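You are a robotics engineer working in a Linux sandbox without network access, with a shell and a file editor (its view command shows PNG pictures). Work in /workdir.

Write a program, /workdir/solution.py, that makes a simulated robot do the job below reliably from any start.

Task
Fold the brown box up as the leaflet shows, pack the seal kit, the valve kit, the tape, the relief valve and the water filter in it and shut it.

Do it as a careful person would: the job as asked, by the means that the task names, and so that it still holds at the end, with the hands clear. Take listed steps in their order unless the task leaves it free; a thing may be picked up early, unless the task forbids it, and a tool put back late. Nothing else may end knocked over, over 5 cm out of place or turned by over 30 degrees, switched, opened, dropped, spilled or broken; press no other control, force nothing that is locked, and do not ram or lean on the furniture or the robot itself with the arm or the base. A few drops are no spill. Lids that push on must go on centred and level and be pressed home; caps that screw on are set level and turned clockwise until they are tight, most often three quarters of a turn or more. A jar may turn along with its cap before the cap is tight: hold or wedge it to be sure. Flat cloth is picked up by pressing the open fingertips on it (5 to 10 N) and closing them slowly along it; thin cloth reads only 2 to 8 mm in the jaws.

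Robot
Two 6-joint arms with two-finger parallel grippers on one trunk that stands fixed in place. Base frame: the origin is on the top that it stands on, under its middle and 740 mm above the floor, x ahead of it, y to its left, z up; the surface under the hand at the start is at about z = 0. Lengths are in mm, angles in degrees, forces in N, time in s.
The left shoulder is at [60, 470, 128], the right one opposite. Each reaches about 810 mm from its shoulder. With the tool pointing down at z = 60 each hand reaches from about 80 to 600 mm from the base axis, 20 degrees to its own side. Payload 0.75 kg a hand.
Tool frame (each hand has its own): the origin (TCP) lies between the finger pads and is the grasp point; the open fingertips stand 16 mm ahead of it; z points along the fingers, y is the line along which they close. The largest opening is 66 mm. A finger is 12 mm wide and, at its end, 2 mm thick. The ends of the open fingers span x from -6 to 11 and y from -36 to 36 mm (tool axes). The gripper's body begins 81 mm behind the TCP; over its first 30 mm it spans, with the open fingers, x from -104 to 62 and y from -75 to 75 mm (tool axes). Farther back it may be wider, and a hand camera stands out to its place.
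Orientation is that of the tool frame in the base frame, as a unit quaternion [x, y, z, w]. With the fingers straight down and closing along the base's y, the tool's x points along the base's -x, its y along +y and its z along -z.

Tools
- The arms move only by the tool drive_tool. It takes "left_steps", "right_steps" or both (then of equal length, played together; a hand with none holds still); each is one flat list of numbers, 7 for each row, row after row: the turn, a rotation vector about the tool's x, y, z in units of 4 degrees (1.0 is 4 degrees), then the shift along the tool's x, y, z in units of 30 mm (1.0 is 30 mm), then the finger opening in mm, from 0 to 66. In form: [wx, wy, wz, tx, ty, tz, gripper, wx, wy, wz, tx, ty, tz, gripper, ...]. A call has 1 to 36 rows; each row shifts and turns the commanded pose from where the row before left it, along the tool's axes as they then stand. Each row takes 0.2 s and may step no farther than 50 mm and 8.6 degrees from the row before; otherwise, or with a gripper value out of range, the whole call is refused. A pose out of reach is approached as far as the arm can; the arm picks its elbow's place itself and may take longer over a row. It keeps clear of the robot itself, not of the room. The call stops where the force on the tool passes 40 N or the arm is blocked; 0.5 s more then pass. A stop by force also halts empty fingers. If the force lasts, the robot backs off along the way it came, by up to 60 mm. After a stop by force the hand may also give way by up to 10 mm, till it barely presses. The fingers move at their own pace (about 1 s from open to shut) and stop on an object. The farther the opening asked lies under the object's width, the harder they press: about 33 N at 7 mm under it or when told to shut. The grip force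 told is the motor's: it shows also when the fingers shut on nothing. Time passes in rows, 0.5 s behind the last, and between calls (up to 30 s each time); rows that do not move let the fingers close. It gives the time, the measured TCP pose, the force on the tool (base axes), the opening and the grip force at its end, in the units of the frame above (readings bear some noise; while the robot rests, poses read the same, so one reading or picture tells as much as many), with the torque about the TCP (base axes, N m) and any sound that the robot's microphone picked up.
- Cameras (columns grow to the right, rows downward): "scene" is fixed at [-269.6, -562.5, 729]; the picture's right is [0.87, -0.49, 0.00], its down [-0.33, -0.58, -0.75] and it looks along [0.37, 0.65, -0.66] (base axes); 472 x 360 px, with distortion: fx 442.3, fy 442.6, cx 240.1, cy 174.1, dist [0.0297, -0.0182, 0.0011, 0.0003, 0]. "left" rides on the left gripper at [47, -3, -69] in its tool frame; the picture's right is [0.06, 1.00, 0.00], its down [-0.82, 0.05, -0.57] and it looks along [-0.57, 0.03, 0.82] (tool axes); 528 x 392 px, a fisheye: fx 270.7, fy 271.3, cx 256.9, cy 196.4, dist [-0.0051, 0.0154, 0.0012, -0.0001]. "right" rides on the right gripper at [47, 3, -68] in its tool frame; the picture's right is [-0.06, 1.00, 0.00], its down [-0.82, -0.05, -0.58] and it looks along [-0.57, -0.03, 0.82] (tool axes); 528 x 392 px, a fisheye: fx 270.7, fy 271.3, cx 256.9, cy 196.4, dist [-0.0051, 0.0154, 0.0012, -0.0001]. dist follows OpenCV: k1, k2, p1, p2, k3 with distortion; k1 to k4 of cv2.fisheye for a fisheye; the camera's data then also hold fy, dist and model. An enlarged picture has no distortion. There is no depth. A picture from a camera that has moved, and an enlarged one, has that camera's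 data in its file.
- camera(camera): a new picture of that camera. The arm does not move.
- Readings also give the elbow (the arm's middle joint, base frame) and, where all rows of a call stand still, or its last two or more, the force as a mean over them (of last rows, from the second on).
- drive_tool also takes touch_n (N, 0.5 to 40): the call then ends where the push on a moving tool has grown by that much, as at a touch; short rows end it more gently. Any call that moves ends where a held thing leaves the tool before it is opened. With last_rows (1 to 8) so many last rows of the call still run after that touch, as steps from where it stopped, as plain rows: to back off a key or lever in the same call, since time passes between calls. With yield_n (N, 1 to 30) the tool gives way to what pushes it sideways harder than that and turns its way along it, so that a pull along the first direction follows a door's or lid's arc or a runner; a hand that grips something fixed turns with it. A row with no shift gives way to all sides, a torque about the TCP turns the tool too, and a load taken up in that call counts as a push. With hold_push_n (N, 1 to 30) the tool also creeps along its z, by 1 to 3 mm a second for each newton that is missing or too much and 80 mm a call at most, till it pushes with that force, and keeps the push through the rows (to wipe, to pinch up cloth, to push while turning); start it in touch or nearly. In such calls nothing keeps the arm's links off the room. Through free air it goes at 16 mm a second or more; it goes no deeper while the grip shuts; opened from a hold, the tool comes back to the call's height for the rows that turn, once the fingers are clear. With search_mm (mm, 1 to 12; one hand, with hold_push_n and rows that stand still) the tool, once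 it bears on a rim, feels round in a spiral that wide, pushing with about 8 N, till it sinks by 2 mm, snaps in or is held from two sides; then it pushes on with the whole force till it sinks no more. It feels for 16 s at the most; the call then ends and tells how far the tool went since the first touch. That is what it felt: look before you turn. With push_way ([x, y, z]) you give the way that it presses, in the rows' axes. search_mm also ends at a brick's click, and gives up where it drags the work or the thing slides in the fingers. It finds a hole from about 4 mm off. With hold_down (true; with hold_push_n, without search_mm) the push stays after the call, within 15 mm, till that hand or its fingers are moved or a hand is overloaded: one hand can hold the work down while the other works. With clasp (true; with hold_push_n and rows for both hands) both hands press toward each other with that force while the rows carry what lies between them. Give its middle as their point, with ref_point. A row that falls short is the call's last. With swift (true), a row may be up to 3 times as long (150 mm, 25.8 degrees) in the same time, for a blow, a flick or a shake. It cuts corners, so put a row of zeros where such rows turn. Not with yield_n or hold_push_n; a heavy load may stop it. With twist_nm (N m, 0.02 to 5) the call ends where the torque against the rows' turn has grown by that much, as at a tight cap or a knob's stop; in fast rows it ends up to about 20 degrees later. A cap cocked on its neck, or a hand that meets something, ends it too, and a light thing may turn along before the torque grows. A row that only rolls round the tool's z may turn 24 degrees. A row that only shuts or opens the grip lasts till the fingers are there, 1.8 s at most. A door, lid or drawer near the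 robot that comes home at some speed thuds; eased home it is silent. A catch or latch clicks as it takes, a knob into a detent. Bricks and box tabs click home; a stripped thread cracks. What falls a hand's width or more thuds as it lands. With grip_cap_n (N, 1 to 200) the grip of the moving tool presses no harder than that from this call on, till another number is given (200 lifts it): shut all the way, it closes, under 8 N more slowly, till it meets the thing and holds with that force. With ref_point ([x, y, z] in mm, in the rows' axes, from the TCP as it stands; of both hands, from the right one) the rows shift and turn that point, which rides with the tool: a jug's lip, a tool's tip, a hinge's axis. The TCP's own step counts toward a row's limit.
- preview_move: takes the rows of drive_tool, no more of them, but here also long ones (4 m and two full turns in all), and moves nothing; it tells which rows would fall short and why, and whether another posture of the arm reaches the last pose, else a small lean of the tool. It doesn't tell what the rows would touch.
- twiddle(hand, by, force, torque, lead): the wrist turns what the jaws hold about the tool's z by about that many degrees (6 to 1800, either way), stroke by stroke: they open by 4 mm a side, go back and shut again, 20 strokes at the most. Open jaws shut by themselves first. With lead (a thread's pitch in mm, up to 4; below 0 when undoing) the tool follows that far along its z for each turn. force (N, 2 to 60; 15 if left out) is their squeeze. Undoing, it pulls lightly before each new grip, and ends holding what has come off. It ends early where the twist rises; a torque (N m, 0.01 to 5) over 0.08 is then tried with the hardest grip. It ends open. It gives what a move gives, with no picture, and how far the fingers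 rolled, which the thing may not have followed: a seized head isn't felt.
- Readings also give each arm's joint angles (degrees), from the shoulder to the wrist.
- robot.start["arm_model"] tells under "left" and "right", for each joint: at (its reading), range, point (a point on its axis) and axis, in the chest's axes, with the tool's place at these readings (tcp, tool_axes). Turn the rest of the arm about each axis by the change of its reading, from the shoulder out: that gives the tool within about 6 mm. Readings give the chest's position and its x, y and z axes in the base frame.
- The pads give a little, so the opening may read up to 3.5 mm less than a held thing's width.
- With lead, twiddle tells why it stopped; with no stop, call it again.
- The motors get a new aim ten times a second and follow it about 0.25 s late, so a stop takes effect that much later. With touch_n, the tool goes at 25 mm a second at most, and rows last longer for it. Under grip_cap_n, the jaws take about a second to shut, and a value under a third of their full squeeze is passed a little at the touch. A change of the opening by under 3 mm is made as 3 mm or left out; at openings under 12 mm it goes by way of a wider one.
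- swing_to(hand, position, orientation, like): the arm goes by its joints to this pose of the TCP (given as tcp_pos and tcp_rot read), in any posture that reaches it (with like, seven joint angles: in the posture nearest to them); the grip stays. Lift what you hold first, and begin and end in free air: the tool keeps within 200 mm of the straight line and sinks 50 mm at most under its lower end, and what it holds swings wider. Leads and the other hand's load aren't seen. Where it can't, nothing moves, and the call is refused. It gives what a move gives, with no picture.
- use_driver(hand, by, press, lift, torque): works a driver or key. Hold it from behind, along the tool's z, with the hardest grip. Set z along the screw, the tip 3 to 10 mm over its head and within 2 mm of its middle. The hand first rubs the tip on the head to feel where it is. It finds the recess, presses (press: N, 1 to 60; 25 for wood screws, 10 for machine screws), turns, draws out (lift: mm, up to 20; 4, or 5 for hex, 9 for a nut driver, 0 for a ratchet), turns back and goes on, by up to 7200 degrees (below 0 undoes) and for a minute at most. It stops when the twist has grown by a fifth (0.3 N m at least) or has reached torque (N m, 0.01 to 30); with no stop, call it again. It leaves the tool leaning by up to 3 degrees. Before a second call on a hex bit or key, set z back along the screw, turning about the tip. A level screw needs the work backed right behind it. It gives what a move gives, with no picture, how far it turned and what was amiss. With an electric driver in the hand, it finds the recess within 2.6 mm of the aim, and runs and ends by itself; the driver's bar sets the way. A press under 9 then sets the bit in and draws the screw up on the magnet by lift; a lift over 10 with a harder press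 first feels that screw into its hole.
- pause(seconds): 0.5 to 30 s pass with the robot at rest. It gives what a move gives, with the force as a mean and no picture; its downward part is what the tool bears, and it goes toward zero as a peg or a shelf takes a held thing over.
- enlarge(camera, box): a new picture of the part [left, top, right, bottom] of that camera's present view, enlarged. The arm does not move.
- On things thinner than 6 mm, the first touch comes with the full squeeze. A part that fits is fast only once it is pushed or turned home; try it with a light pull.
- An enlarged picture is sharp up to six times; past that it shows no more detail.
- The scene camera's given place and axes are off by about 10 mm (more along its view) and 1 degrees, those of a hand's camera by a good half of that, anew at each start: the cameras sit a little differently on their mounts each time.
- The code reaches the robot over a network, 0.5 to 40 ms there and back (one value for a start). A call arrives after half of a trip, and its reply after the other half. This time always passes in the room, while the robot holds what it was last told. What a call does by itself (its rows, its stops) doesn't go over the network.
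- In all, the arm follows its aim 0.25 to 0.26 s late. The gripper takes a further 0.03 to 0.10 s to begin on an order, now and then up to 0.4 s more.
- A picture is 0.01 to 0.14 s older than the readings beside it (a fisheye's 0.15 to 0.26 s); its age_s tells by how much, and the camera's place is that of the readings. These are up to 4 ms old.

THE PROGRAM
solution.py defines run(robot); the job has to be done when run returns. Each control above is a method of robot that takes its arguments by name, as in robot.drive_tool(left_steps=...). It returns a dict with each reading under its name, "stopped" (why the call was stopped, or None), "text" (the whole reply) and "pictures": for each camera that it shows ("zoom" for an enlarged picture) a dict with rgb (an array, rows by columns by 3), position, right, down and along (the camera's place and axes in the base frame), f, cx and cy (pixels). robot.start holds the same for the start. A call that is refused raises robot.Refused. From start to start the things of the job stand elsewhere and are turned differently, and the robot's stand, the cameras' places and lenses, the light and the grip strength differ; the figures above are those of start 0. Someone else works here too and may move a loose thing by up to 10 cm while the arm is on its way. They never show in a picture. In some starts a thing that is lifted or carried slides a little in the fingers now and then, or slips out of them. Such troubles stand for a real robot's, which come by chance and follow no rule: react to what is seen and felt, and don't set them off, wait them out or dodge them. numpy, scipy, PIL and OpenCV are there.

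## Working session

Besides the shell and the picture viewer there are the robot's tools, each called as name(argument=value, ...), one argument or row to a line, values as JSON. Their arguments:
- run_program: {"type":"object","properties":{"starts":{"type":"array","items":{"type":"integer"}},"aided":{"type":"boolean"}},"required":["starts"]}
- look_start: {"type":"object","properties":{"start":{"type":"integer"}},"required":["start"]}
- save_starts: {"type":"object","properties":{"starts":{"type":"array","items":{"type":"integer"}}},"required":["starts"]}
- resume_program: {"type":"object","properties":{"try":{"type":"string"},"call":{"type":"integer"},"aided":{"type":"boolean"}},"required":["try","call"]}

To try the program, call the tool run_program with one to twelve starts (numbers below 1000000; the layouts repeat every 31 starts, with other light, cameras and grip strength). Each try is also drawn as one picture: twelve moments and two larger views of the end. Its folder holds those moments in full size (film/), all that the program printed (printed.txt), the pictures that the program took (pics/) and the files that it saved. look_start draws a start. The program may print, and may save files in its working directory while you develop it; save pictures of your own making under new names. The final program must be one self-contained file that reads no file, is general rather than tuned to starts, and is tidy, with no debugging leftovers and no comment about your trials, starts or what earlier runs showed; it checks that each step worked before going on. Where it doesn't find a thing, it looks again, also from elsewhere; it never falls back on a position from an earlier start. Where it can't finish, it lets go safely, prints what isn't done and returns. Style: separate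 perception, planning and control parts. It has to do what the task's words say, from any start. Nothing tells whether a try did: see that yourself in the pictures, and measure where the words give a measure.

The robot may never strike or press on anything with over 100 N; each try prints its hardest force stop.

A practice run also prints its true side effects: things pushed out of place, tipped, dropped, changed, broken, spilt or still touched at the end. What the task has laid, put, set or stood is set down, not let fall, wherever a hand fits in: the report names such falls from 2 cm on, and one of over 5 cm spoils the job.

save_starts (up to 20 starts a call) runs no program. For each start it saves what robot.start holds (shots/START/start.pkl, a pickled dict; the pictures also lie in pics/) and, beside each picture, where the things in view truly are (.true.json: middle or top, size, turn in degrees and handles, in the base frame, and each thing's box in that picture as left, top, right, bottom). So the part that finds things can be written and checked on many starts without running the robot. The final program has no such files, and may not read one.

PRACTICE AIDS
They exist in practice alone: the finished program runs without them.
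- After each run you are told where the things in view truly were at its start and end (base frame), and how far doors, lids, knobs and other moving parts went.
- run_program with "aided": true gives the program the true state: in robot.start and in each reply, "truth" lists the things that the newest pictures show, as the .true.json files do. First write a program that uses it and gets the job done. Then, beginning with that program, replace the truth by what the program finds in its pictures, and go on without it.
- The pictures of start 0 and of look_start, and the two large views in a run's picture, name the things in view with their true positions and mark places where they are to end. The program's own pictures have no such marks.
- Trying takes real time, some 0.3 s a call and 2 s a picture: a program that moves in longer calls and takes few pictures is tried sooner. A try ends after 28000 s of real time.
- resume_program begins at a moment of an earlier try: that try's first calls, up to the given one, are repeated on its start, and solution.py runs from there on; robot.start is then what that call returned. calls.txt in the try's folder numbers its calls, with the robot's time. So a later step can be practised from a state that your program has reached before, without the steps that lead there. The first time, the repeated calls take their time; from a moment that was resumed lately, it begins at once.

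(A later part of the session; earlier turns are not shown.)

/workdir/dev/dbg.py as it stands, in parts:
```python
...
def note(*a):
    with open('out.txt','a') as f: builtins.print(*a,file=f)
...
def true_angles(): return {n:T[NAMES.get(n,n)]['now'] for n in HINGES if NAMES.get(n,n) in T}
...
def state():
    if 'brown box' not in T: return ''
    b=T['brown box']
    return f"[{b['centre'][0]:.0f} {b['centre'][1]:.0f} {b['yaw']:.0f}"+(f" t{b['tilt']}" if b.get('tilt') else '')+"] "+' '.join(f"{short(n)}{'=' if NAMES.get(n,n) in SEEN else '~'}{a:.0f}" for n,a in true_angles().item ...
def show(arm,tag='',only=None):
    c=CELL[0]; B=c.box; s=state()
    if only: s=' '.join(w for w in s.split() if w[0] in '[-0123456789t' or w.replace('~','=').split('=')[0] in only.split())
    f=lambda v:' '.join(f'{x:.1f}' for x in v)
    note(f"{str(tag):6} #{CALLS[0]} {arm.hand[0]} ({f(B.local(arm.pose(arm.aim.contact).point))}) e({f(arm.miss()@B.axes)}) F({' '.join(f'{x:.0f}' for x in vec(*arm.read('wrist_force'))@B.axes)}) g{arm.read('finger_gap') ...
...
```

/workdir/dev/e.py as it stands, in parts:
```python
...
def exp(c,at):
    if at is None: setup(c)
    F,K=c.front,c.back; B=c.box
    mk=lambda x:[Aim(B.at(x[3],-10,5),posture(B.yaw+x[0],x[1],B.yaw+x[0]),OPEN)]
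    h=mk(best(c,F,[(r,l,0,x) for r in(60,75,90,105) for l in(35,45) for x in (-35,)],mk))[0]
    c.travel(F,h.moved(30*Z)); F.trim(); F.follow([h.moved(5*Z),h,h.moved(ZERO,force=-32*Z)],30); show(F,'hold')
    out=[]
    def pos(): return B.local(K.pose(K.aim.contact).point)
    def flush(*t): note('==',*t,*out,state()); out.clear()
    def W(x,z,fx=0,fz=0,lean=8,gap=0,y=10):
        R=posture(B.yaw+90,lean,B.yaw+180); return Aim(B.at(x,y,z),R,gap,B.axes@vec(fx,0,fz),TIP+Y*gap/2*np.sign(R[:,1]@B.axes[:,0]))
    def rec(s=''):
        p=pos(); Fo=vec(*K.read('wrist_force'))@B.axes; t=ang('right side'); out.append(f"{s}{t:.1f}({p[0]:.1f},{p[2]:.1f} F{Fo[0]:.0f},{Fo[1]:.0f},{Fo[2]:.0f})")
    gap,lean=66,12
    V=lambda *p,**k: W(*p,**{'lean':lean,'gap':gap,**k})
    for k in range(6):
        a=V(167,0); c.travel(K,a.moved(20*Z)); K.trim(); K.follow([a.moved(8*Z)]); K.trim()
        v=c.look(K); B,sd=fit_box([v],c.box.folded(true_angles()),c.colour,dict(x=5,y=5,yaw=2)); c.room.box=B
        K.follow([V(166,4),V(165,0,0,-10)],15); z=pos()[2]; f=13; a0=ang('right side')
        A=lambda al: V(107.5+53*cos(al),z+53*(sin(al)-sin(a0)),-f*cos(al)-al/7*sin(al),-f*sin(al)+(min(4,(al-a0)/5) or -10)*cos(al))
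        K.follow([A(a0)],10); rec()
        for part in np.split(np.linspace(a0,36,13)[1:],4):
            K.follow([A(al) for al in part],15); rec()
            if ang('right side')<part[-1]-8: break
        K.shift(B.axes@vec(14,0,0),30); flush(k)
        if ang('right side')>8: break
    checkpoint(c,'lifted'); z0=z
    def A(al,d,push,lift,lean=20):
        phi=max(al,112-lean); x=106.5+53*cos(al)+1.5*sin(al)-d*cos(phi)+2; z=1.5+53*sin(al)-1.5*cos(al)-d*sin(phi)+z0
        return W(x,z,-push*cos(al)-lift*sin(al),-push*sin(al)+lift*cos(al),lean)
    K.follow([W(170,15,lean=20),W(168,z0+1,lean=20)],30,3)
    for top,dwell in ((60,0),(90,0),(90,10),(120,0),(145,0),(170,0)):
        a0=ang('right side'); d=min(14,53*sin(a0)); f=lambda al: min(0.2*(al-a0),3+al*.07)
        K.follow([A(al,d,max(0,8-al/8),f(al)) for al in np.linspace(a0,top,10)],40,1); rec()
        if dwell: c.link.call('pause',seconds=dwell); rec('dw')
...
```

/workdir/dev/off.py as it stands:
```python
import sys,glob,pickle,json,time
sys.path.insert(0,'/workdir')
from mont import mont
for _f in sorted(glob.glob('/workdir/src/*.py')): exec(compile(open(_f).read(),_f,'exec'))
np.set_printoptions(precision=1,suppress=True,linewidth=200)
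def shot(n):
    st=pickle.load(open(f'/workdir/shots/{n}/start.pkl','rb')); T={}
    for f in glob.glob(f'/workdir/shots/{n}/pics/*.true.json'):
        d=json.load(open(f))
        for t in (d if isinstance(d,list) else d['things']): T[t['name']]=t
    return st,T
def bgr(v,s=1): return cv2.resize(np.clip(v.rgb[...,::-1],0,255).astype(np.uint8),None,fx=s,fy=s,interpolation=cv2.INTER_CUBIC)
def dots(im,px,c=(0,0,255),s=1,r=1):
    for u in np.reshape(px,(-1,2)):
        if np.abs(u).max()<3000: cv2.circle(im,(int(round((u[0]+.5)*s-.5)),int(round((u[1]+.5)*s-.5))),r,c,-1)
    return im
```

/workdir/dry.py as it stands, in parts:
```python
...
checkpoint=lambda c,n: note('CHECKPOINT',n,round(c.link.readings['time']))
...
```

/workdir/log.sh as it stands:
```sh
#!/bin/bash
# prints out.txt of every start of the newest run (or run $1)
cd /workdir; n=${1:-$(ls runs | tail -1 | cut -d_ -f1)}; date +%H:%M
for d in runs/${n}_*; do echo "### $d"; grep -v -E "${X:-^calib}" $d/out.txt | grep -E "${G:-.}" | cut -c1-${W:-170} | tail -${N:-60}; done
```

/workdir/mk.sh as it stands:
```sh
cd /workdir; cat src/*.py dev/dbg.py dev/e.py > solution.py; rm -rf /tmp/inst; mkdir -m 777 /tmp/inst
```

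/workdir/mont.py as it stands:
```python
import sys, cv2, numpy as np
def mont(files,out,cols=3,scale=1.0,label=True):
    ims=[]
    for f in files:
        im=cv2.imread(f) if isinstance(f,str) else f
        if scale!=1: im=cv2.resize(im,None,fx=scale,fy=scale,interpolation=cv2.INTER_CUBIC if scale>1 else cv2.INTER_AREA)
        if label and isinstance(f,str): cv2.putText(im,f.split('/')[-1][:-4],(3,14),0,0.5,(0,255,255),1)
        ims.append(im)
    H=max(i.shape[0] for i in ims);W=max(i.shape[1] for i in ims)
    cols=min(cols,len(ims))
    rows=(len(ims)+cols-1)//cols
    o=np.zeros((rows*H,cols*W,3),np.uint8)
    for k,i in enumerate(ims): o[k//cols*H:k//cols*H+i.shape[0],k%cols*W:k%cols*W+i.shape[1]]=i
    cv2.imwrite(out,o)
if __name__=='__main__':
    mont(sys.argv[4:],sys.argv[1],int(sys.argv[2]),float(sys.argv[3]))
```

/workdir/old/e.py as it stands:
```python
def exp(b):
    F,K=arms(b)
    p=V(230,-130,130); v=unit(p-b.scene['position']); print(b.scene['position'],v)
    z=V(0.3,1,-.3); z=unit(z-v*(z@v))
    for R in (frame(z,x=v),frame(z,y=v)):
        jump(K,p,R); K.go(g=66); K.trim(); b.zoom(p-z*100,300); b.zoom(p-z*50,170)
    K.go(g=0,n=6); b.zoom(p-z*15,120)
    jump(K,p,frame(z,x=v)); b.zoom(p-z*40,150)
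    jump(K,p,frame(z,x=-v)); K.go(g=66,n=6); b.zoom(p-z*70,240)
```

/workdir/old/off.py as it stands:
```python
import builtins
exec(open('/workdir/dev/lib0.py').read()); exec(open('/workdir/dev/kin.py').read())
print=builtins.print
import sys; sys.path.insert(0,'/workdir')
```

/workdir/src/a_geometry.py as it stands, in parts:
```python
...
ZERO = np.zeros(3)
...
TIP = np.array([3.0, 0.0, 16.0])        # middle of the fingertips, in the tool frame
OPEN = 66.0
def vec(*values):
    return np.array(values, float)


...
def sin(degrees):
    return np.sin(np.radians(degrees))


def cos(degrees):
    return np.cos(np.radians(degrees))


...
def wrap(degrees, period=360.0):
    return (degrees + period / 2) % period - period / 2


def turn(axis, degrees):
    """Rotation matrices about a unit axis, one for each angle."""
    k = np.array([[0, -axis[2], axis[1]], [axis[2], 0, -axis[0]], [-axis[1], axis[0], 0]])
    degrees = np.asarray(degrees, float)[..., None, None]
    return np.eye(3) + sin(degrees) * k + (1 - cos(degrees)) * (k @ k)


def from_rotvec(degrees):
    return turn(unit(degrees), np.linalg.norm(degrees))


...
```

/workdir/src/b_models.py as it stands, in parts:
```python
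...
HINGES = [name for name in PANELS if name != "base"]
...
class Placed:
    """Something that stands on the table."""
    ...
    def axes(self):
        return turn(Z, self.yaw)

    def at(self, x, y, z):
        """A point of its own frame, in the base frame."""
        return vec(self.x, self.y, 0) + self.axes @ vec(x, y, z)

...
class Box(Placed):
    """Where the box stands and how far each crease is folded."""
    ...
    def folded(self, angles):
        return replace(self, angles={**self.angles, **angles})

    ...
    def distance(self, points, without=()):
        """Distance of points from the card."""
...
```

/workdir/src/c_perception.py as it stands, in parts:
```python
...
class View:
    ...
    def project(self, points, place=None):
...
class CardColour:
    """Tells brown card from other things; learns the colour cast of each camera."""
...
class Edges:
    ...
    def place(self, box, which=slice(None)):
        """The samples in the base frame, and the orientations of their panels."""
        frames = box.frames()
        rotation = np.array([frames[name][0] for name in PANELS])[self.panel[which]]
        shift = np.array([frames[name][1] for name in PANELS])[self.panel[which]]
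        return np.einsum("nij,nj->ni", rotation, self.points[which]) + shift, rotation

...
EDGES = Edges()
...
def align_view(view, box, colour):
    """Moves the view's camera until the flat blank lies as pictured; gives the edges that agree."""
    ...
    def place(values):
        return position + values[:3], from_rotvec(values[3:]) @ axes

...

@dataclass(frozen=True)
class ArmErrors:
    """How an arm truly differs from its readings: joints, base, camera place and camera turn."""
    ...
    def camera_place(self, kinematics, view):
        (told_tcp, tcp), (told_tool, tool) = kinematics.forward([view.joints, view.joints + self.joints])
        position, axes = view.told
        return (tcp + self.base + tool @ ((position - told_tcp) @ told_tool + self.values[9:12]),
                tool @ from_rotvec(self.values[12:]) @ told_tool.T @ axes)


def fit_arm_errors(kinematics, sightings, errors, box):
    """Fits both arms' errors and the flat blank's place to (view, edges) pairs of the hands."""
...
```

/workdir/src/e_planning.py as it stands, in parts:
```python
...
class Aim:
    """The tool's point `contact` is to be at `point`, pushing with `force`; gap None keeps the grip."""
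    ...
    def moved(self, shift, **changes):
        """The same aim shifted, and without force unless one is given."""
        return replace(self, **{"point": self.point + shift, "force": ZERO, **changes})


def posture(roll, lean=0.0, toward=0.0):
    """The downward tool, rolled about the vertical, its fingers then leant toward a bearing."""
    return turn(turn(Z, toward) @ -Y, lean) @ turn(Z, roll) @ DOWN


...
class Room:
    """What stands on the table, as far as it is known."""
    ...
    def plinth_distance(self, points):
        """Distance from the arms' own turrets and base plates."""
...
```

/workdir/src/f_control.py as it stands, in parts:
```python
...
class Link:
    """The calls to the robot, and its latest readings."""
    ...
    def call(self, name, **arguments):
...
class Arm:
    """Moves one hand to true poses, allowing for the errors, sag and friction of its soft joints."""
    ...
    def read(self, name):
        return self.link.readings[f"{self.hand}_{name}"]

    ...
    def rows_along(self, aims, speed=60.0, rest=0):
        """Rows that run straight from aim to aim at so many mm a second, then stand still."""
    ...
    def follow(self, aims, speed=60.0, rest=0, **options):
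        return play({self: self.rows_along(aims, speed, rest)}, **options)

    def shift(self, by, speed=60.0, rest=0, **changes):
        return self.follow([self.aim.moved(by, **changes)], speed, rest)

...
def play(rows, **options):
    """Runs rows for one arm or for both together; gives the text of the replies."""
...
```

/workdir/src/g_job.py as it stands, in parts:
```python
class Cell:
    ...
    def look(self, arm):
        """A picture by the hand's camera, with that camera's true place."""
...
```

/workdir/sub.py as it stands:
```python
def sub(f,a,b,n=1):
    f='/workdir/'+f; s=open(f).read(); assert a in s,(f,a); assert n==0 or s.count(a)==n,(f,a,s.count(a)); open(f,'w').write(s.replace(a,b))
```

```bash
cd /workdir && X='^calib|^down|^inst|^RES' W=300 N=24 ./log.sh
```

```text
10:22
### runs/029_start4
best right (105, 35, 0, -35) 19.8 [ 89.9  42.9  71.8  21.6  34.  -35.6]
hold   #55 r (-35.6 -10.8 4.7) e(-0.6 -0.8 -0.3) F(1 1 18) g66 [56 179 6] 
== 0 -0.0(160.6,-0.6 F13,-4,1) 8.4(157.1,7.2 F9,2,-7) 0.0(141.4,16.1 F1,1,-4) [52 178 7] 
== 1 0.0(159.6,-0.4 F13,-6,1) 9.0(157.5,7.8 F9,2,-6) 0.0(142.5,16.5 F2,-2,-4) [49 178 7] 
== 2 0.0(160.8,-0.5 F11,-3,-2) 8.9(157.6,7.7 F10,2,-6) 0.0(142.6,15.8 F1,1,-4) [46 178 8] 
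== 3 0.0(160.9,-0.7 F14,-7,2) 8.3(157.9,7.2 F10,1,-6) 0.0(141.4,15.4 F2,-1,-4) [43 178 8] 
== 4 0.0(161.3,-0.5 F15,-5,-2) 10.0(158.9,8.6 F10,3,-6) 0.0(142.0,16.8 F0,1,-5) [41 178 8] 
== 5 0.0(161.1,-0.7 F15,-6,0) 8.5(158.6,7.2 F11,2,-6) 0.0(141.1,16.2 F1,-1,-4) [39 178 8] 
CHECKPOINT lifted call 110 t 203.5 [39 178 8] 
== 60 0.0(126.3,47.6 F4,-5,-3) off0.0(164.0,2.5 F-2,2,2) 3s0.0(164.3,1.8 F-2,2,2) [39 178 8] 
== 90 0.0(96.2,54.8 F4,-5,-0) off0.0(157.8,18.5 F-3,4,1) 3s0.0(158.5,18.0 F-3,2,2) [39 178 8] 
== 90 0.0(96.5,55.9 F4,-4,0) dw0.0(95.4,55.9 F2,-2,-1) off0.0(157.1,17.8 F-4,4,2) 3s0.0(158.1,17.8 F-2,4,-0) [39 178 8] 
== 120 0.0(69.8,48.5 F2,-5,-1) off0.0(143.3,30.7 F-3,5,-0) 3s0.0(144.0,30.9 F-3,5,0) [39 178 8] 
== 145 0.0(55.0,30.4 F1,-0,3) off0.0(129.7,37.9 F-4,5,-0) 3s0.0(130.2,38.3 F-3,3,-0) [39 178 8] 
== 170 0.0(52.4,7.8 F1,-2,3) off0.0(114.6,40.2 F-3,4,-1) 3s0.0(115.0,40.5 F-2,3,-0) [39 178 9] 
real 357 cpu 3 [39 178 9] 
```

```bash
cd /workdir
python3 - <<'E'
from sub import sub
f='dev/e.py'
sub(f,'force=-32*Z','force=-28*Z')
sub(f,'f=13; a0','f=20; a0')
sub(f,"K.follow([A(a0)],10); rec()","play({K:K.rows_along([A(a0)],10,1),F:F.rows_along([h.moved(ZERO,force=B.axes@vec(q,0,-28)) for q in (0,3,6,9,11)])}); rec()")
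sub(f,"K.shift(B.axes@vec(14,0,0),30); flush(k)","show(F,'F'); play({K:K.rows_along([K.aim.moved(B.axes@vec(14,0,0))],30),F:F.rows_along([h.moved(ZERO,force=-28*Z)])}); flush(k)")
sub(f,"    checkpoint(c,'lifted')","    else: return\n    checkpoint(c,'lifted')")
sub(f,"for k in range(6):","for k in range(3):")
E
./mk.sh; L=2000 python3 dry.py 4 | grep -E "EXC"
```

```text
(no output)
```

resume_program(
  try="023_start4",
  call=53,
  aided=true,
)

```text
start 4: the program ran to its end; ended at 221 s after 32 calls; force stops 1, the hardest at 46 N; side effects: kit box is still touched; kit box right side is still touched; picture: runs/030_start4/film.png
truly, at the start (base frame, mm): brown box middle [56.0, 180.0, 2.0], turned 6.0 degrees; seal kit middle [27.0, -151.0, 22.0], turned 3.0 degrees; brown box inside top [56.0, 182.0, 3.0], turned 6.0 degrees; valve kit middle [36.0, -251.0, 22.0], turned 8.0 degrees; tape middle [126.0, -142.0, 21.0], turned -85.0 degrees; relief valve middle [141.0, -241.0, 23.0], turned -85.0 degrees; water filter middle [221.0, -183.0, 23.0], turned 5.0 degrees; brown box right lid wing middle [154.0, 407.0, 2.0], turned to 0.0 degrees (shut 90.0, open 0.0); orange t-shirt middle [616.0, -284.0, 46.0], its own corners (two of the hem, then the upper outer ends) [[518.0, -241.0, 2.0], [550.0, -260.0, 1.0], [520.0, -324.0, 30.0], [520.0, -309.0, 4.0]], the middle of its top edge [675.0, -305.0, 79.0], 12% lying open; brown box right back ear middle [176.0, 302.0, 2.0], turned to 0.0 degrees (shut 90.0, open 0.0); spares board middle [116.0, -193.0, 6.0], turned -85.0 degrees; brown box right side middle [188.0, 195.0, 2.0], turned to 0.0 degrees (shut 90.0, open 0.0); box leaflet middle [450.0, 85.0, 133.0], turned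 -98.0 degrees; brown box lid middle [33.0, 390.0, 2.0], turned to 0.0 degrees (shut 90.0, open 0.0)
truly, at the end (base frame, mm): brown box middle [53.0, 179.0, 2.0], turned 7.0 degrees; seal kit middle [27.0, -151.0, 22.0], turned 3.0 degrees; brown box inside top [53.0, 180.0, 3.0], turned 7.0 degrees; valve kit middle [36.0, -251.0, 22.0], turned 8.0 degrees; tape middle [126.0, -142.0, 21.0], turned -85.0 degrees; relief valve middle [141.0, -241.0, 23.0], turned -85.0 degrees; water filter middle [221.0, -183.0, 23.0], turned 5.0 degrees; brown box right side middle [137.0, 189.0, 16.0], turned to 147.0 degrees (shut 90.0, open 0.0); brown box right back ear middle [133.0, 292.0, 29.0], turned to -32.7 degrees (shut 90.0, open 0.0); brown box front wall middle [66.0, 71.0, 2.0], turned to 0.0 degrees (shut 90.0, open 0.0); brown box left side middle [-79.0, 162.0, 2.0], turned to 0.1 degrees (shut 90.0, open 0.0); brown box right front ear middle [158.0, 88.0, 29.0], turned to -32.7 degrees (shut 90.0, open 0.0); brown box back wall middle [40.0, 286.0, 2.0], turned to 0.1 degrees (shut 90.0, open 0.0); brown box wall top middle [70.0, 42.0, 2.0], turned to -0.0 degrees (shut 90.0, open 0.0); brown box left front ear middle [-66.0, 56.0, 2.0], turned to 0.0 degrees (shut 90.0, open 0.0); brown box inner wall middle [74.0, 13.0, 2.0], turned to -0.0 degrees (shut 90.0, open 0.0)
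truly, parts that move: brown box right lid wing turns from 90 (shut) to 0 (open) degrees: 0 at the start, 0 to 0 on the way, 0 at the end; brown box right back ear turns from 90 (shut) to 0 (open) degrees: 0 at the start, -32.8 to 0 on the way, -32.7 at the end; brown box right side turns from 90 (shut) to 0 (open) degrees: 0 at the start, 0 to 147 on the way, 147 at the end; brown box lid turns from 90 (shut) to 0 (open) degrees: 0 at the start, 0 to 0 on the way, 0 at the end; brown box back wall turns from 90 (shut) to 0 (open) degrees: -0 at the start, -0 to 0.1 on the way, 0.1 at the end; brown box right front ear turns from 90 (shut) to 0 (open) degrees: -0 at the start, -32.9 to -0 on the way, -32.7 at the end; brown box front wall turns from 90 (shut) to 0 (open) degrees: -0 at the start, -0 to -0 on the way, 0 at the end; brown box left back ear turns from 90 (shut) to 0 (open) degrees: 0 at the start, 0 to 0 on the way, 0 at the end
```

```bash
cd /workdir && X='^calib|^down|^inst|^RES|^best' W=300 N=24 ./log.sh
```

```text
10:28
### runs/030_start4
hold   #55 r (-34.4 -8.6 4.7) e(0.6 1.4 -0.3) F(2 6 16) g66 [56 180 6] 
F      #65 r (-32.4 -12.7 5.0) e(-0.7 -0.5 -0.0) F(-10 -1 18) g65 [54 179 7] rs=40
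== 0 0.4(159.4,-0.2 F19,-6,-2) 11.5(158.0,9.8 F15,2,-4) 19.2(156.2,16.8 F16,3,-4) 30.1(152.1,25.9 F14,3,-1) 40.0(146.9,33.2 F13,2,2) [54 179 7] rs=15
CHECKPOINT lifted call 67 t 159.2 [54 179 7] rs=15
== 60 63.1(132.2,34.4 F7,-6,-4) off29.2(165.3,3.0 F-2,2,2) 3s29.2(166.0,2.9 F-1,1,2) [53 179 7] rs=29
== 90 96.6(103.6,41.4 F7,-6,-1) off47.2(157.6,17.6 F-3,3,2) 3s47.2(158.5,17.8 F-3,3,1) [53 179 7] rs=47
== 90 97.1(103.3,41.1 F7,-5,-0) dw98.9(102.0,41.2 F6,-4,-0) off57.3(158.3,18.2 F-5,4,0) 3s57.2(159.2,18.1 F-3,3,1) [53 179 7] rs=57
== 120 125.4(82.7,36.1 F6,-5,-1) off64.2(143.9,30.5 F-4,5,0) 3s64.2(144.4,30.8 F-3,4,1) [53 179 7] rs=64
== 145 142.9(72.5,26.9 F6,2,14) off73.0(130.9,36.7 F-4,4,-0) 3s72.9(131.7,37.2 F-3,4,0) [53 179 7] rs=73 rbe=-5 rfe=-5
  ! ['stopped in row 13 (left hand): the force on the tool passed its limit at 46 N (the readings are from after the stop); the commanded pose is now the measured one']
EXC play:919 < follow:882 < exp:1137 < run:1082 <run_path>.Trouble: stopped in row 13 (left hand): the force on the tool passed its limit at 46 N (the readings are from after the stop); the commanded pose is now the measured one
real 202 cpu 1 [53 179 7] rs=147 rbe=-33 rfe=-33
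```

```bash
cd /workdir
cp dev/e.py old/e030.py; cat > dev/e.py <<'E'
def ang(n): return true_angles()[n]
def exp(c,at):
    F,K=c.front,c.back; B=c.box; out=[]
    def W(x,z,fx=0,fz=0,lean=8,gap=0,y=10):
        R=posture(B.yaw+90,lean,B.yaw+180); return Aim(B.at(x,y,z),R,gap,B.axes@vec(fx,0,fz),TIP+Y*gap/2*np.sign(R[:,1]@B.axes[:,0]))
    z0=-.5
    def A(al,d,push,lift,lean=20):
        phi=max(al,112-lean); x=106.5+53*cos(al)+1.5*sin(al)-d*cos(phi)+2; z=1.5+53*sin(al)-1.5*cos(al)-d*sin(phi)+z0
        return W(x,z,-push*cos(al)-lift*sin(al),-push*sin(al)+lift*cos(al),lean)
    K.follow([W(170,15,lean=20),W(168,z0+1,lean=20)],30,3)
    for dwell in (0,0,0,3,10,30,60):
        a0=ang('right side'); top=128
        K.follow([A(al,14,max(0,8-al/8),min(0.2*(al-a0),9)) for al in np.linspace(a0,top,6)],60,1); t=ang('right side')
        for k in range(0,dwell,30): c.link.call('pause',seconds=min(dwell,30))
        t2=ang('right side'); K.follow([A(al,14,0,0).moved(B.axes@vec(4,0,0)) for al in np.linspace(top,55,5)[1:]],70); out.append(f"{dwell}s:{t:.0f},{t2:.0f}>{ang('right side'):.1f}")
    for k in range(3): t=time.time(); c.link.call('pause',seconds=30); out.append(f"w{ang('right side'):.1f}({time.time()-t:.0f}s)")
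    note(*out,state()); c.look(K)
E
./mk.sh
```

```text
(no output)
```

resume_program(
  try="030_start4",
  call=67,
  aided=true,
)

```text
start 4: the program ran to its end; ended at 391 s after 25 calls; force stops 0; side effects: kit box is still touched; picture: runs/031_start4/film.png
truly, at the start (base frame, mm): brown box middle [56.0, 180.0, 2.0], turned 6.0 degrees; seal kit middle [27.0, -151.0, 22.0], turned 3.0 degrees; brown box inside top [56.0, 182.0, 3.0], turned 6.0 degrees; valve kit middle [36.0, -251.0, 22.0], turned 8.0 degrees; tape middle [126.0, -142.0, 21.0], turned -85.0 degrees; relief valve middle [141.0, -241.0, 23.0], turned -85.0 degrees; water filter middle [221.0, -183.0, 23.0], turned 5.0 degrees; brown box right lid wing middle [154.0, 407.0, 2.0], turned to 0.0 degrees (shut 90.0, open 0.0); orange t-shirt middle [616.0, -284.0, 46.0], its own corners (two of the hem, then the upper outer ends) [[518.0, -241.0, 2.0], [550.0, -260.0, 1.0], [520.0, -324.0, 30.0], [520.0, -309.0, 4.0]], the middle of its top edge [675.0, -305.0, 79.0], 12% lying open; brown box right back ear middle [176.0, 302.0, 2.0], turned to 0.0 degrees (shut 90.0, open 0.0); spares board middle [116.0, -193.0, 6.0], turned -85.0 degrees; brown box right side middle [188.0, 195.0, 2.0], turned to 0.0 degrees (shut 90.0, open 0.0); box leaflet middle [450.0, 85.0, 133.0], turned -98.0 degrees; brown box lid middle [33.0, 390.0, 2.0], turned to 0.0 degrees (shut 90.0, open 0.0)
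truly, at the end (base frame, mm): brown box middle [53.0, 179.0, 2.0], turned 7.0 degrees; seal kit middle [27.0, -151.0, 22.0], turned 3.0 degrees; brown box inside top [52.0, 180.0, 3.0], turned 7.0 degrees; valve kit middle [36.0, -251.0, 22.0], turned 8.0 degrees; tape middle [126.0, -142.0, 21.0], turned -85.0 degrees; relief valve middle [141.0, -241.0, 23.0], turned -85.0 degrees; water filter middle [221.0, -183.0, 23.0], turned 5.0 degrees; brown box right side middle [163.0, 193.0, 28.0], turned to 79.6 degrees (shut 90.0, open 0.0); brown box front wall middle [66.0, 71.0, 2.0], turned to 0.0 degrees (shut 90.0, open 0.0); brown box left side middle [-80.0, 162.0, 2.0], turned to 0.1 degrees (shut 90.0, open 0.0); brown box right back ear middle [150.0, 299.0, 28.0], turned to -0.0 degrees (shut 90.0, open 0.0); brown box wall top middle [70.0, 42.0, 2.0], turned to -0.0 degrees (shut 90.0, open 0.0); brown box right front ear middle [176.0, 86.0, 28.0], turned to -0.0 degrees (shut 90.0, open 0.0); brown box back wall middle [39.0, 286.0, 2.0], turned to 0.0 degrees (shut 90.0, open 0.0); brown box left front ear middle [-66.0, 55.0, 2.0], turned to 0.0 degrees (shut 90.0, open 0.0); brown box inner wall middle [73.0, 12.0, 2.0], turned to -0.0 degrees (shut 90.0, open 0.0)
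truly, parts that move: brown box right lid wing turns from 90 (shut) to 0 (open) degrees: 0 at the start, 0 to 0 on the way, 0 at the end; brown box right back ear turns from 90 (shut) to 0 (open) degrees: 0 at the start, 0 to 0 on the way, -0 at the end; brown box right side turns from 90 (shut) to 0 (open) degrees: 0 at the start, 0 to 134 on the way, 79.6 at the end; brown box lid turns from 90 (shut) to 0 (open) degrees: 0 at the start, 0 to 0 on the way, 0 at the end; brown box back wall turns from 90 (shut) to 0 (open) degrees: -0 at the start, -0 to -0 on the way, 0 at the end; brown box right front ear turns from 90 (shut) to 0 (open) degrees: -0 at the start, -0 to -0 on the way, -0 at the end; brown box front wall turns from 90 (shut) to 0 (open) degrees: -0 at the start, -0 to -0 on the way, 0 at the end; brown box left back ear turns from 90 (shut) to 0 (open) degrees: 0 at the start, 0 to 0 on the way, 0 at the end
```

```bash
cd /workdir && X='^calib|^down|^inst|^RES|^best' W=400 N=24 ./log.sh
```

```text
10:39
### runs/031_start4
0s:128,128>64.4 0s:128,128>67.6 0s:130,130>70.3 3s:130,131>75.9 10s:131,132>78.2 30s:130,133>79.0 60s:131,134>79.7 w79.6(72s) w79.6(64s) w79.6(74s) [53 179 7] rs=80
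real 545 cpu 1 [53 179 7] rs=80
```

```bash
cd /workdir
cat > /tmp/a.py <<'E'
exec(open('/workdir/dev/off.py').read())
ims=[]
for d in ('023_start4','023_start26'):
    LOG,PICS=pickle.load(open(f'runs/{d}/log.pkl','rb'))
    for i in (2,10):
        ims.append(cv2.resize(PICS[i][0]['rgb'][130:300,100:420,::-1],None,fx=2,fy=2,interpolation=cv2.INTER_CUBIC))
cv2.imwrite('view/a.png',np.vstack([np.hstack(ims[:2]),np.hstack(ims[2:])]))
E
python3 /tmp/a.py
```

```text
(no output)
```

View /workdir/view/a.png

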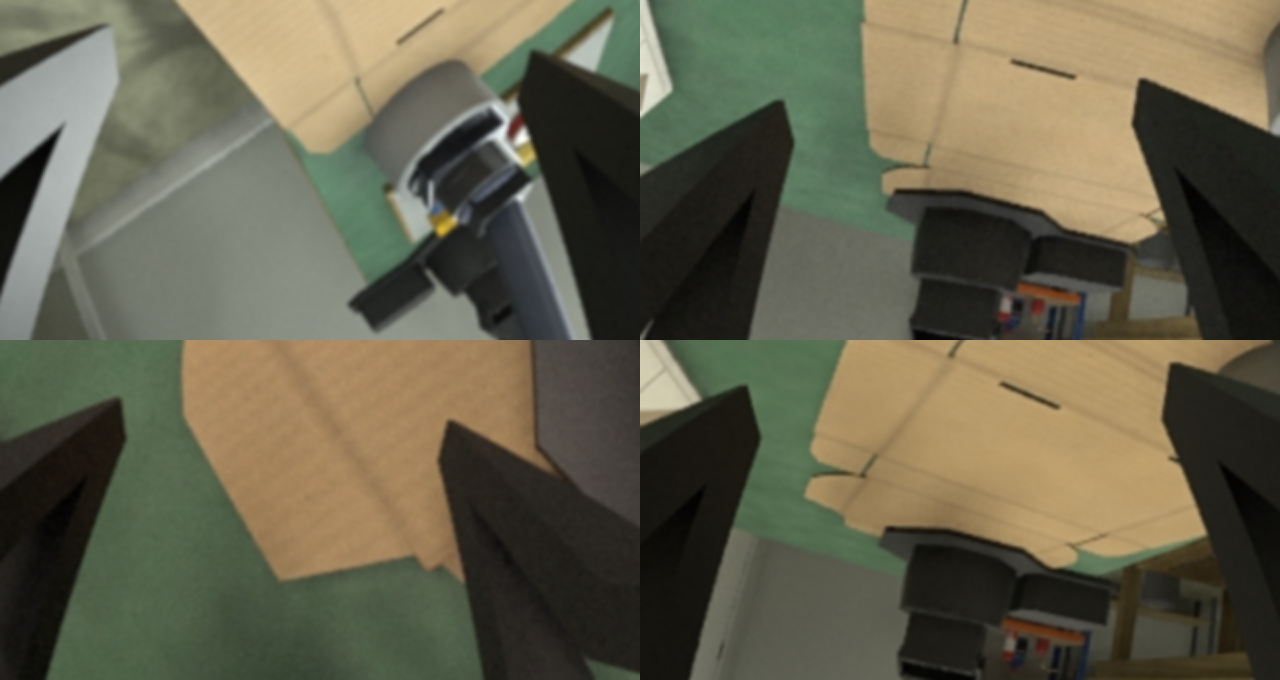

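```bash
cd /workdir && python3 - <<'E'
from sub import sub
f='src/c_perception.py'
sub(f,'''@dataclass(frozen=True)
class ArmErrors:''','''def camera_shift(views, mount):
    """How far a hand's camera sits off its told place (tool axes), from where the open fingers show."""
    def border(grown):
        backs = np.linspace(1.5, 16, 6)
        one = np.array([(7.75 + 0.25 * d + grown, 1.5 + 0.41 * d, 16 - d + grown) for d in backs]
                       + [(x, -1.4 * grown, 16) for x in np.linspace(-1, 7, 6)]
                       + [(-1.75 - 0.35 * d, 0.1 * d - 1.5 * grown, 16 - d) for d in backs]) + OPEN / 2 * Y
        return np.vstack([one, one * vec(1, -1, 1)])

    brightness = np.percentile([view.rgb.max(-1) for view in views], 60, axis=0)
    light = np.clip(brightness, 25, 105).astype(np.float32)
    best = ZERO
    for step, reach, grown in ((1.5, 24, 1.0), (0.4, 2.4, 0.5), (0.1, 0.6, 0.3)):
        steps = np.arange(-reach, reach + 0.01, step)
        shifts = best + np.stack(np.meshgrid(steps, steps, steps), -1).reshape(-1, 1, 3)
        outside, inside = (cv2.remap(light, views[0].project(border(side * grown) - shifts, mount)
                                     .astype(np.float32).reshape(len(steps) ** 2, -1, 2), None, cv2.INTER_LINEAR)
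                           for side in (1, -1))
        contrast = (outside - inside).reshape(len(shifts), -1).mean(1)
        best = shifts[contrast.argmax(), 0]
    return best, contrast.max()


@dataclass(frozen=True)
class ArmErrors:''')
sub(f,'''        return (tcp + self.base + tool @ ((position - told_tcp) @ told_tool + self.values[9:12]),
                tool @ from_rotvec(self.values[12:]) @ told_tool.T @ axes)''','''        askew = tool @ from_rotvec(self.values[12:])
        from_tip = (position - told_tcp) @ told_tool + self.values[9:12] - TIP
        return tcp + self.base + tool @ TIP + askew @ from_tip, askew @ told_tool.T @ axes''')
E
cat > /tmp/a.py <<'E'
exec(open('/workdir/dev/off.py').read())
def V(d):
    v=object.__new__(View); v.__dict__.update(d); v.rgb=v.rgb.astype(np.float32); return v
D=[]
for d in sorted(glob.glob('runs/023_*')):
    n=d.split('start')[1]; st,tr=shot(n); L=Link(type('R',(),{'start':st})); A={h:Arm(L,h) for h in('left','right')}
    LOG,PICS=pickle.load(open(d+'/log.pkl','rb')); vs=[V(p[0]) for p in PICS[1:15]]; box=Box(*PICS[len(vs)][1][:3]); col=CardColour()
    S=[(v,align_view(v,box,col)) for v in vs]; S=[s for s in S if len(s[1][0])>50]
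    ArmErrors.SPREAD=vec(1,1,1,2.5,2.5,2.5,4,4,4,8,8,8,.5,.5,.5); E={h:ArmErrors() for h in A}; K={h:a.kinematics for h,a in A.items()}
    for k in range(2): E,box,miss=fit_arm_errors(K,S,E,box)
    for h,a in A.items():
        t=time.time(); s,cn=camera_shift([v for v in vs if v.camera==h],a.mount); D.append(s-E[h].values[9:12])
        print(n,h[0],s,round(cn),'diff',D[-1],'base',E[h].base,'rot',E[h].values[12:],round(miss,2),[len(e[0]) for v,e in S if v.camera==h])
print(np.mean(D,0),np.std(D,0),time.time()-t)
E
python3 /tmp/a.py
```

```text
13 l [ 1.6  5.3 -2.8] 44 diff [ 0.2 -0.   0.3] base [-0.7 -0.7 -0.2] rot [-0.6  0.2 -0.1] 0.23 [206, 170, 98, 133, 109, 111, 210]
13 r [-0.5 -0.9 -0.1] 42 diff [-0.9 -1.   1. ] base [0.7 0.7 1. ] rot [-0.   0.1  0. ] 0.23 [160, 155, 140, 133, 134, 106, 114]
26 l [11.3  7.2 -8.8] 36 diff [-0.5  0.9  0.6] base [-1.1 -0.7  0. ] rot [-0.2 -0.4 -0. ] 0.21 [130, 117, 115, 118, 191, 232, 167]
26 r [-5.6 -1.1 10.5] 57 diff [ 0.5 -0.3 -0.5] base [1.1 0.7 1.3] rot [0.4 0.2 0. ] 0.21 [122, 220, 231, 192, 114, 102]
29 l [ 6.7  1.3 -8. ] 46 diff [ 0.7 -0.2  0.4] base [-0.4 -1.   0.8] rot [ 0.1  0.2 -0.1] 0.2 [164, 160, 189, 115, 129, 143, 154]
29 r [ 9.6 -2.4 -4.9] 46 diff [-1.  -0.   1.3] base [0.4 1.  1.7] rot [ 0.3 -0.2 -0. ] 0.2 [110, 172, 212, 113, 136, 165, 148]
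4 l [-6.6 -0.5 11. ] 54 diff [-1.3 -1.   1.2] base [-0.5 -2.3 -1.7] rot [-0.7  0.4  0.2] 0.25 [107, 59, 90, 93, 94, 174]
4 r [10.3 -0.8  0.4] 51 diff [ 0.1 -0.7  1.3] base [0.5 2.3 1.4] rot [-0.5  0.4  0. ] 0.25 [163, 115, 187, 132, 166, 136]
6 l [ 1.6 -1.2 -2.3] 47 diff [-1.7 -0.5  0.9] base [-0.5 -2.   0.2] rot [ 0.1 -0.1 -0.1] 0.22 [194, 204, 120, 111, 177, 196, 163]
6 r [-0.6 -1.9  7.9] 53 diff [0.  0.3 0.3] base [0.5 2.  1.1] rot [ 0.3 -0.4  0. ] 0.22 [192, 103, 215, 250, 160, 194, 135]
8 l [ 4.2  1.4 -5.1] 53 diff [ 1.   0.1 -2. ] base [-0.1  0.5  1.9] rot [-0.3  0.4  0.1] 0.26 [75, 206, 91, 124, 140, 143, 189]
8 r [-0.7  5.   2. ] 50 diff [1.7 2.8 1.5] base [ 0.1 -0.5 -0.6] rot [ 0.1  0.  -0.1] 0.26 [144]
[-0.1  0.   0.5] [1.  1.  0.9] 0.2648940086364746
```

```bash
cd /workdir && cat > /tmp/a.py <<'E'
exec(open('/workdir/dev/off.py').read())
tray={n:80. for n in HINGES if 'side' in n or 'ear' in n}
rolled={**{n:90. for n in tray},'front':90.,'rim':90.,'inner':90.}
def pts(b): return EDGES.place(b)[0][::4]
PA=np.vstack([pts(Box(0,0,0).folded(tray)),[[0,-208,0]]]); rA=PA[:,1]<100
PB=np.vstack([pts(Box(0,0,0).folded(rolled)),[[158,226,0],[-158,226,0]],[[x,-83,0] for x in range(-108,109,12)]]); rB=PB[:,1]<1000
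G=np.array([(x,y,w) for x in range(-50,51,5) for y in range(-60,61,6) for w in range(-24,25,4)],float)
for n in range(31):
    st,T=shot(n); m=1 if abs(wrap(T['brown box']['yaw']))<90 else -1
    R=Room([vec(60,470,128),vec(60,-470,128)])
    for k,a in(('box leaflet','leaflet'),('spares board','board')):
        if k in T: setattr(R,a,Placed(*T[k]['centre'][:2],T[k]['yaw']))
    s=''
    for P,r,nom in((PA,rA,vec(170,150,0)),(PB,rB,vec(175,15,0))):
        C=(G+nom)*vec(1,m,m)+vec(0,0,90-90*m); W=np.einsum('nij,pj->npi',turn(Z,C[:,2]),P)+(C*vec(1,1,0))[:,None]
        d=np.minimum(R.distance(W).min(1),R.plinth_distance(W[:,r]).min(1)); i=(np.minimum(d,15)-.03*np.linalg.norm(G*vec(1,1,3),axis=1)).argmax(); s+=f' {C[i].astype(int)} {d[i]:.0f} |'
    print(n,s,'' if R.leaflet else 'no leaflet',vec(R.leaflet.x,R.leaflet.y,R.leaflet.yaw) if R.leaflet and m<0 else '')
E
python3 /tmp/a.py
```

```text
0  [170 186   0] 17 | [185  45  -4] 0 |  
1  [170 156   0] 16 | [165  27   8] 11 |  
2  [ 170 -150  180] 17 | [175 -15 180] 19 | no leaflet 
3  [160 156   4] 15 | [180  27   0] 0 |  
4  [170 186   0] 16 | [185  57  -8] 4 |  
5  [170 150   0] 18 | [170  27   8] 14 |  
6  [170 150   0] 18 | [175  15   0] 17 |  
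7  [170 150   0] 18 | [175  15   4] 19 |  
8  [170 192   0] 15 | [190  51  -4] 0 |  
9  [170 186   0] 18 | [175  39  -4] 0 |  
10  [165 168   0] 15 | [175   9  -4] 10 |  
11  [ 170 -150  180] 17 | [175 -15 180] 19 | no leaflet 
12  [170 150   0] 18 | [175  15   0] 19 | no leaflet 
13  [170 186   0] 15 | [185  45  -4] 0 |  
14  [165 168   0] 15 | [175  27  -4] 0 |  
15  [190 174   4] 16 | [175  39  -4] 0 |  
16  [ 170 -150  180] 17 | [175 -15 180] 19 | no leaflet 
17  [150 204   4] 16 | [155  33   4] 1 |  
18  [165 168   0] 15 | [160  27   4] 5 |  
19  [170 180   4] 17 | [175  39  -4] 0 |  
20  [170 156   0] 18 | [160  27   0] 4 |  
21  [170 150   0] 18 | [175  15   0] 19 | no leaflet 
22  [160 168   4] 17 | [160  33   8] 7 |  
23  [170 162   0] 16 | [165  27  -4] 3 |  
24  [170 150   0] 18 | [165  27   4] 9 |  
25  [150 204   4] 16 | [155  33   4] 1 |  
26  [170 174   0] 17 | [160  33   4] 2 |  
27  [165 150   4] 18 | [170  27  12] 16 |  
28  [165 150   4] 16 | [175  33  16] 12 |  
29  [170 156   0] 19 | [175  27  -4] 9 |  
30  [170 186   0] 16 | [195  39   0] 0 |  
```

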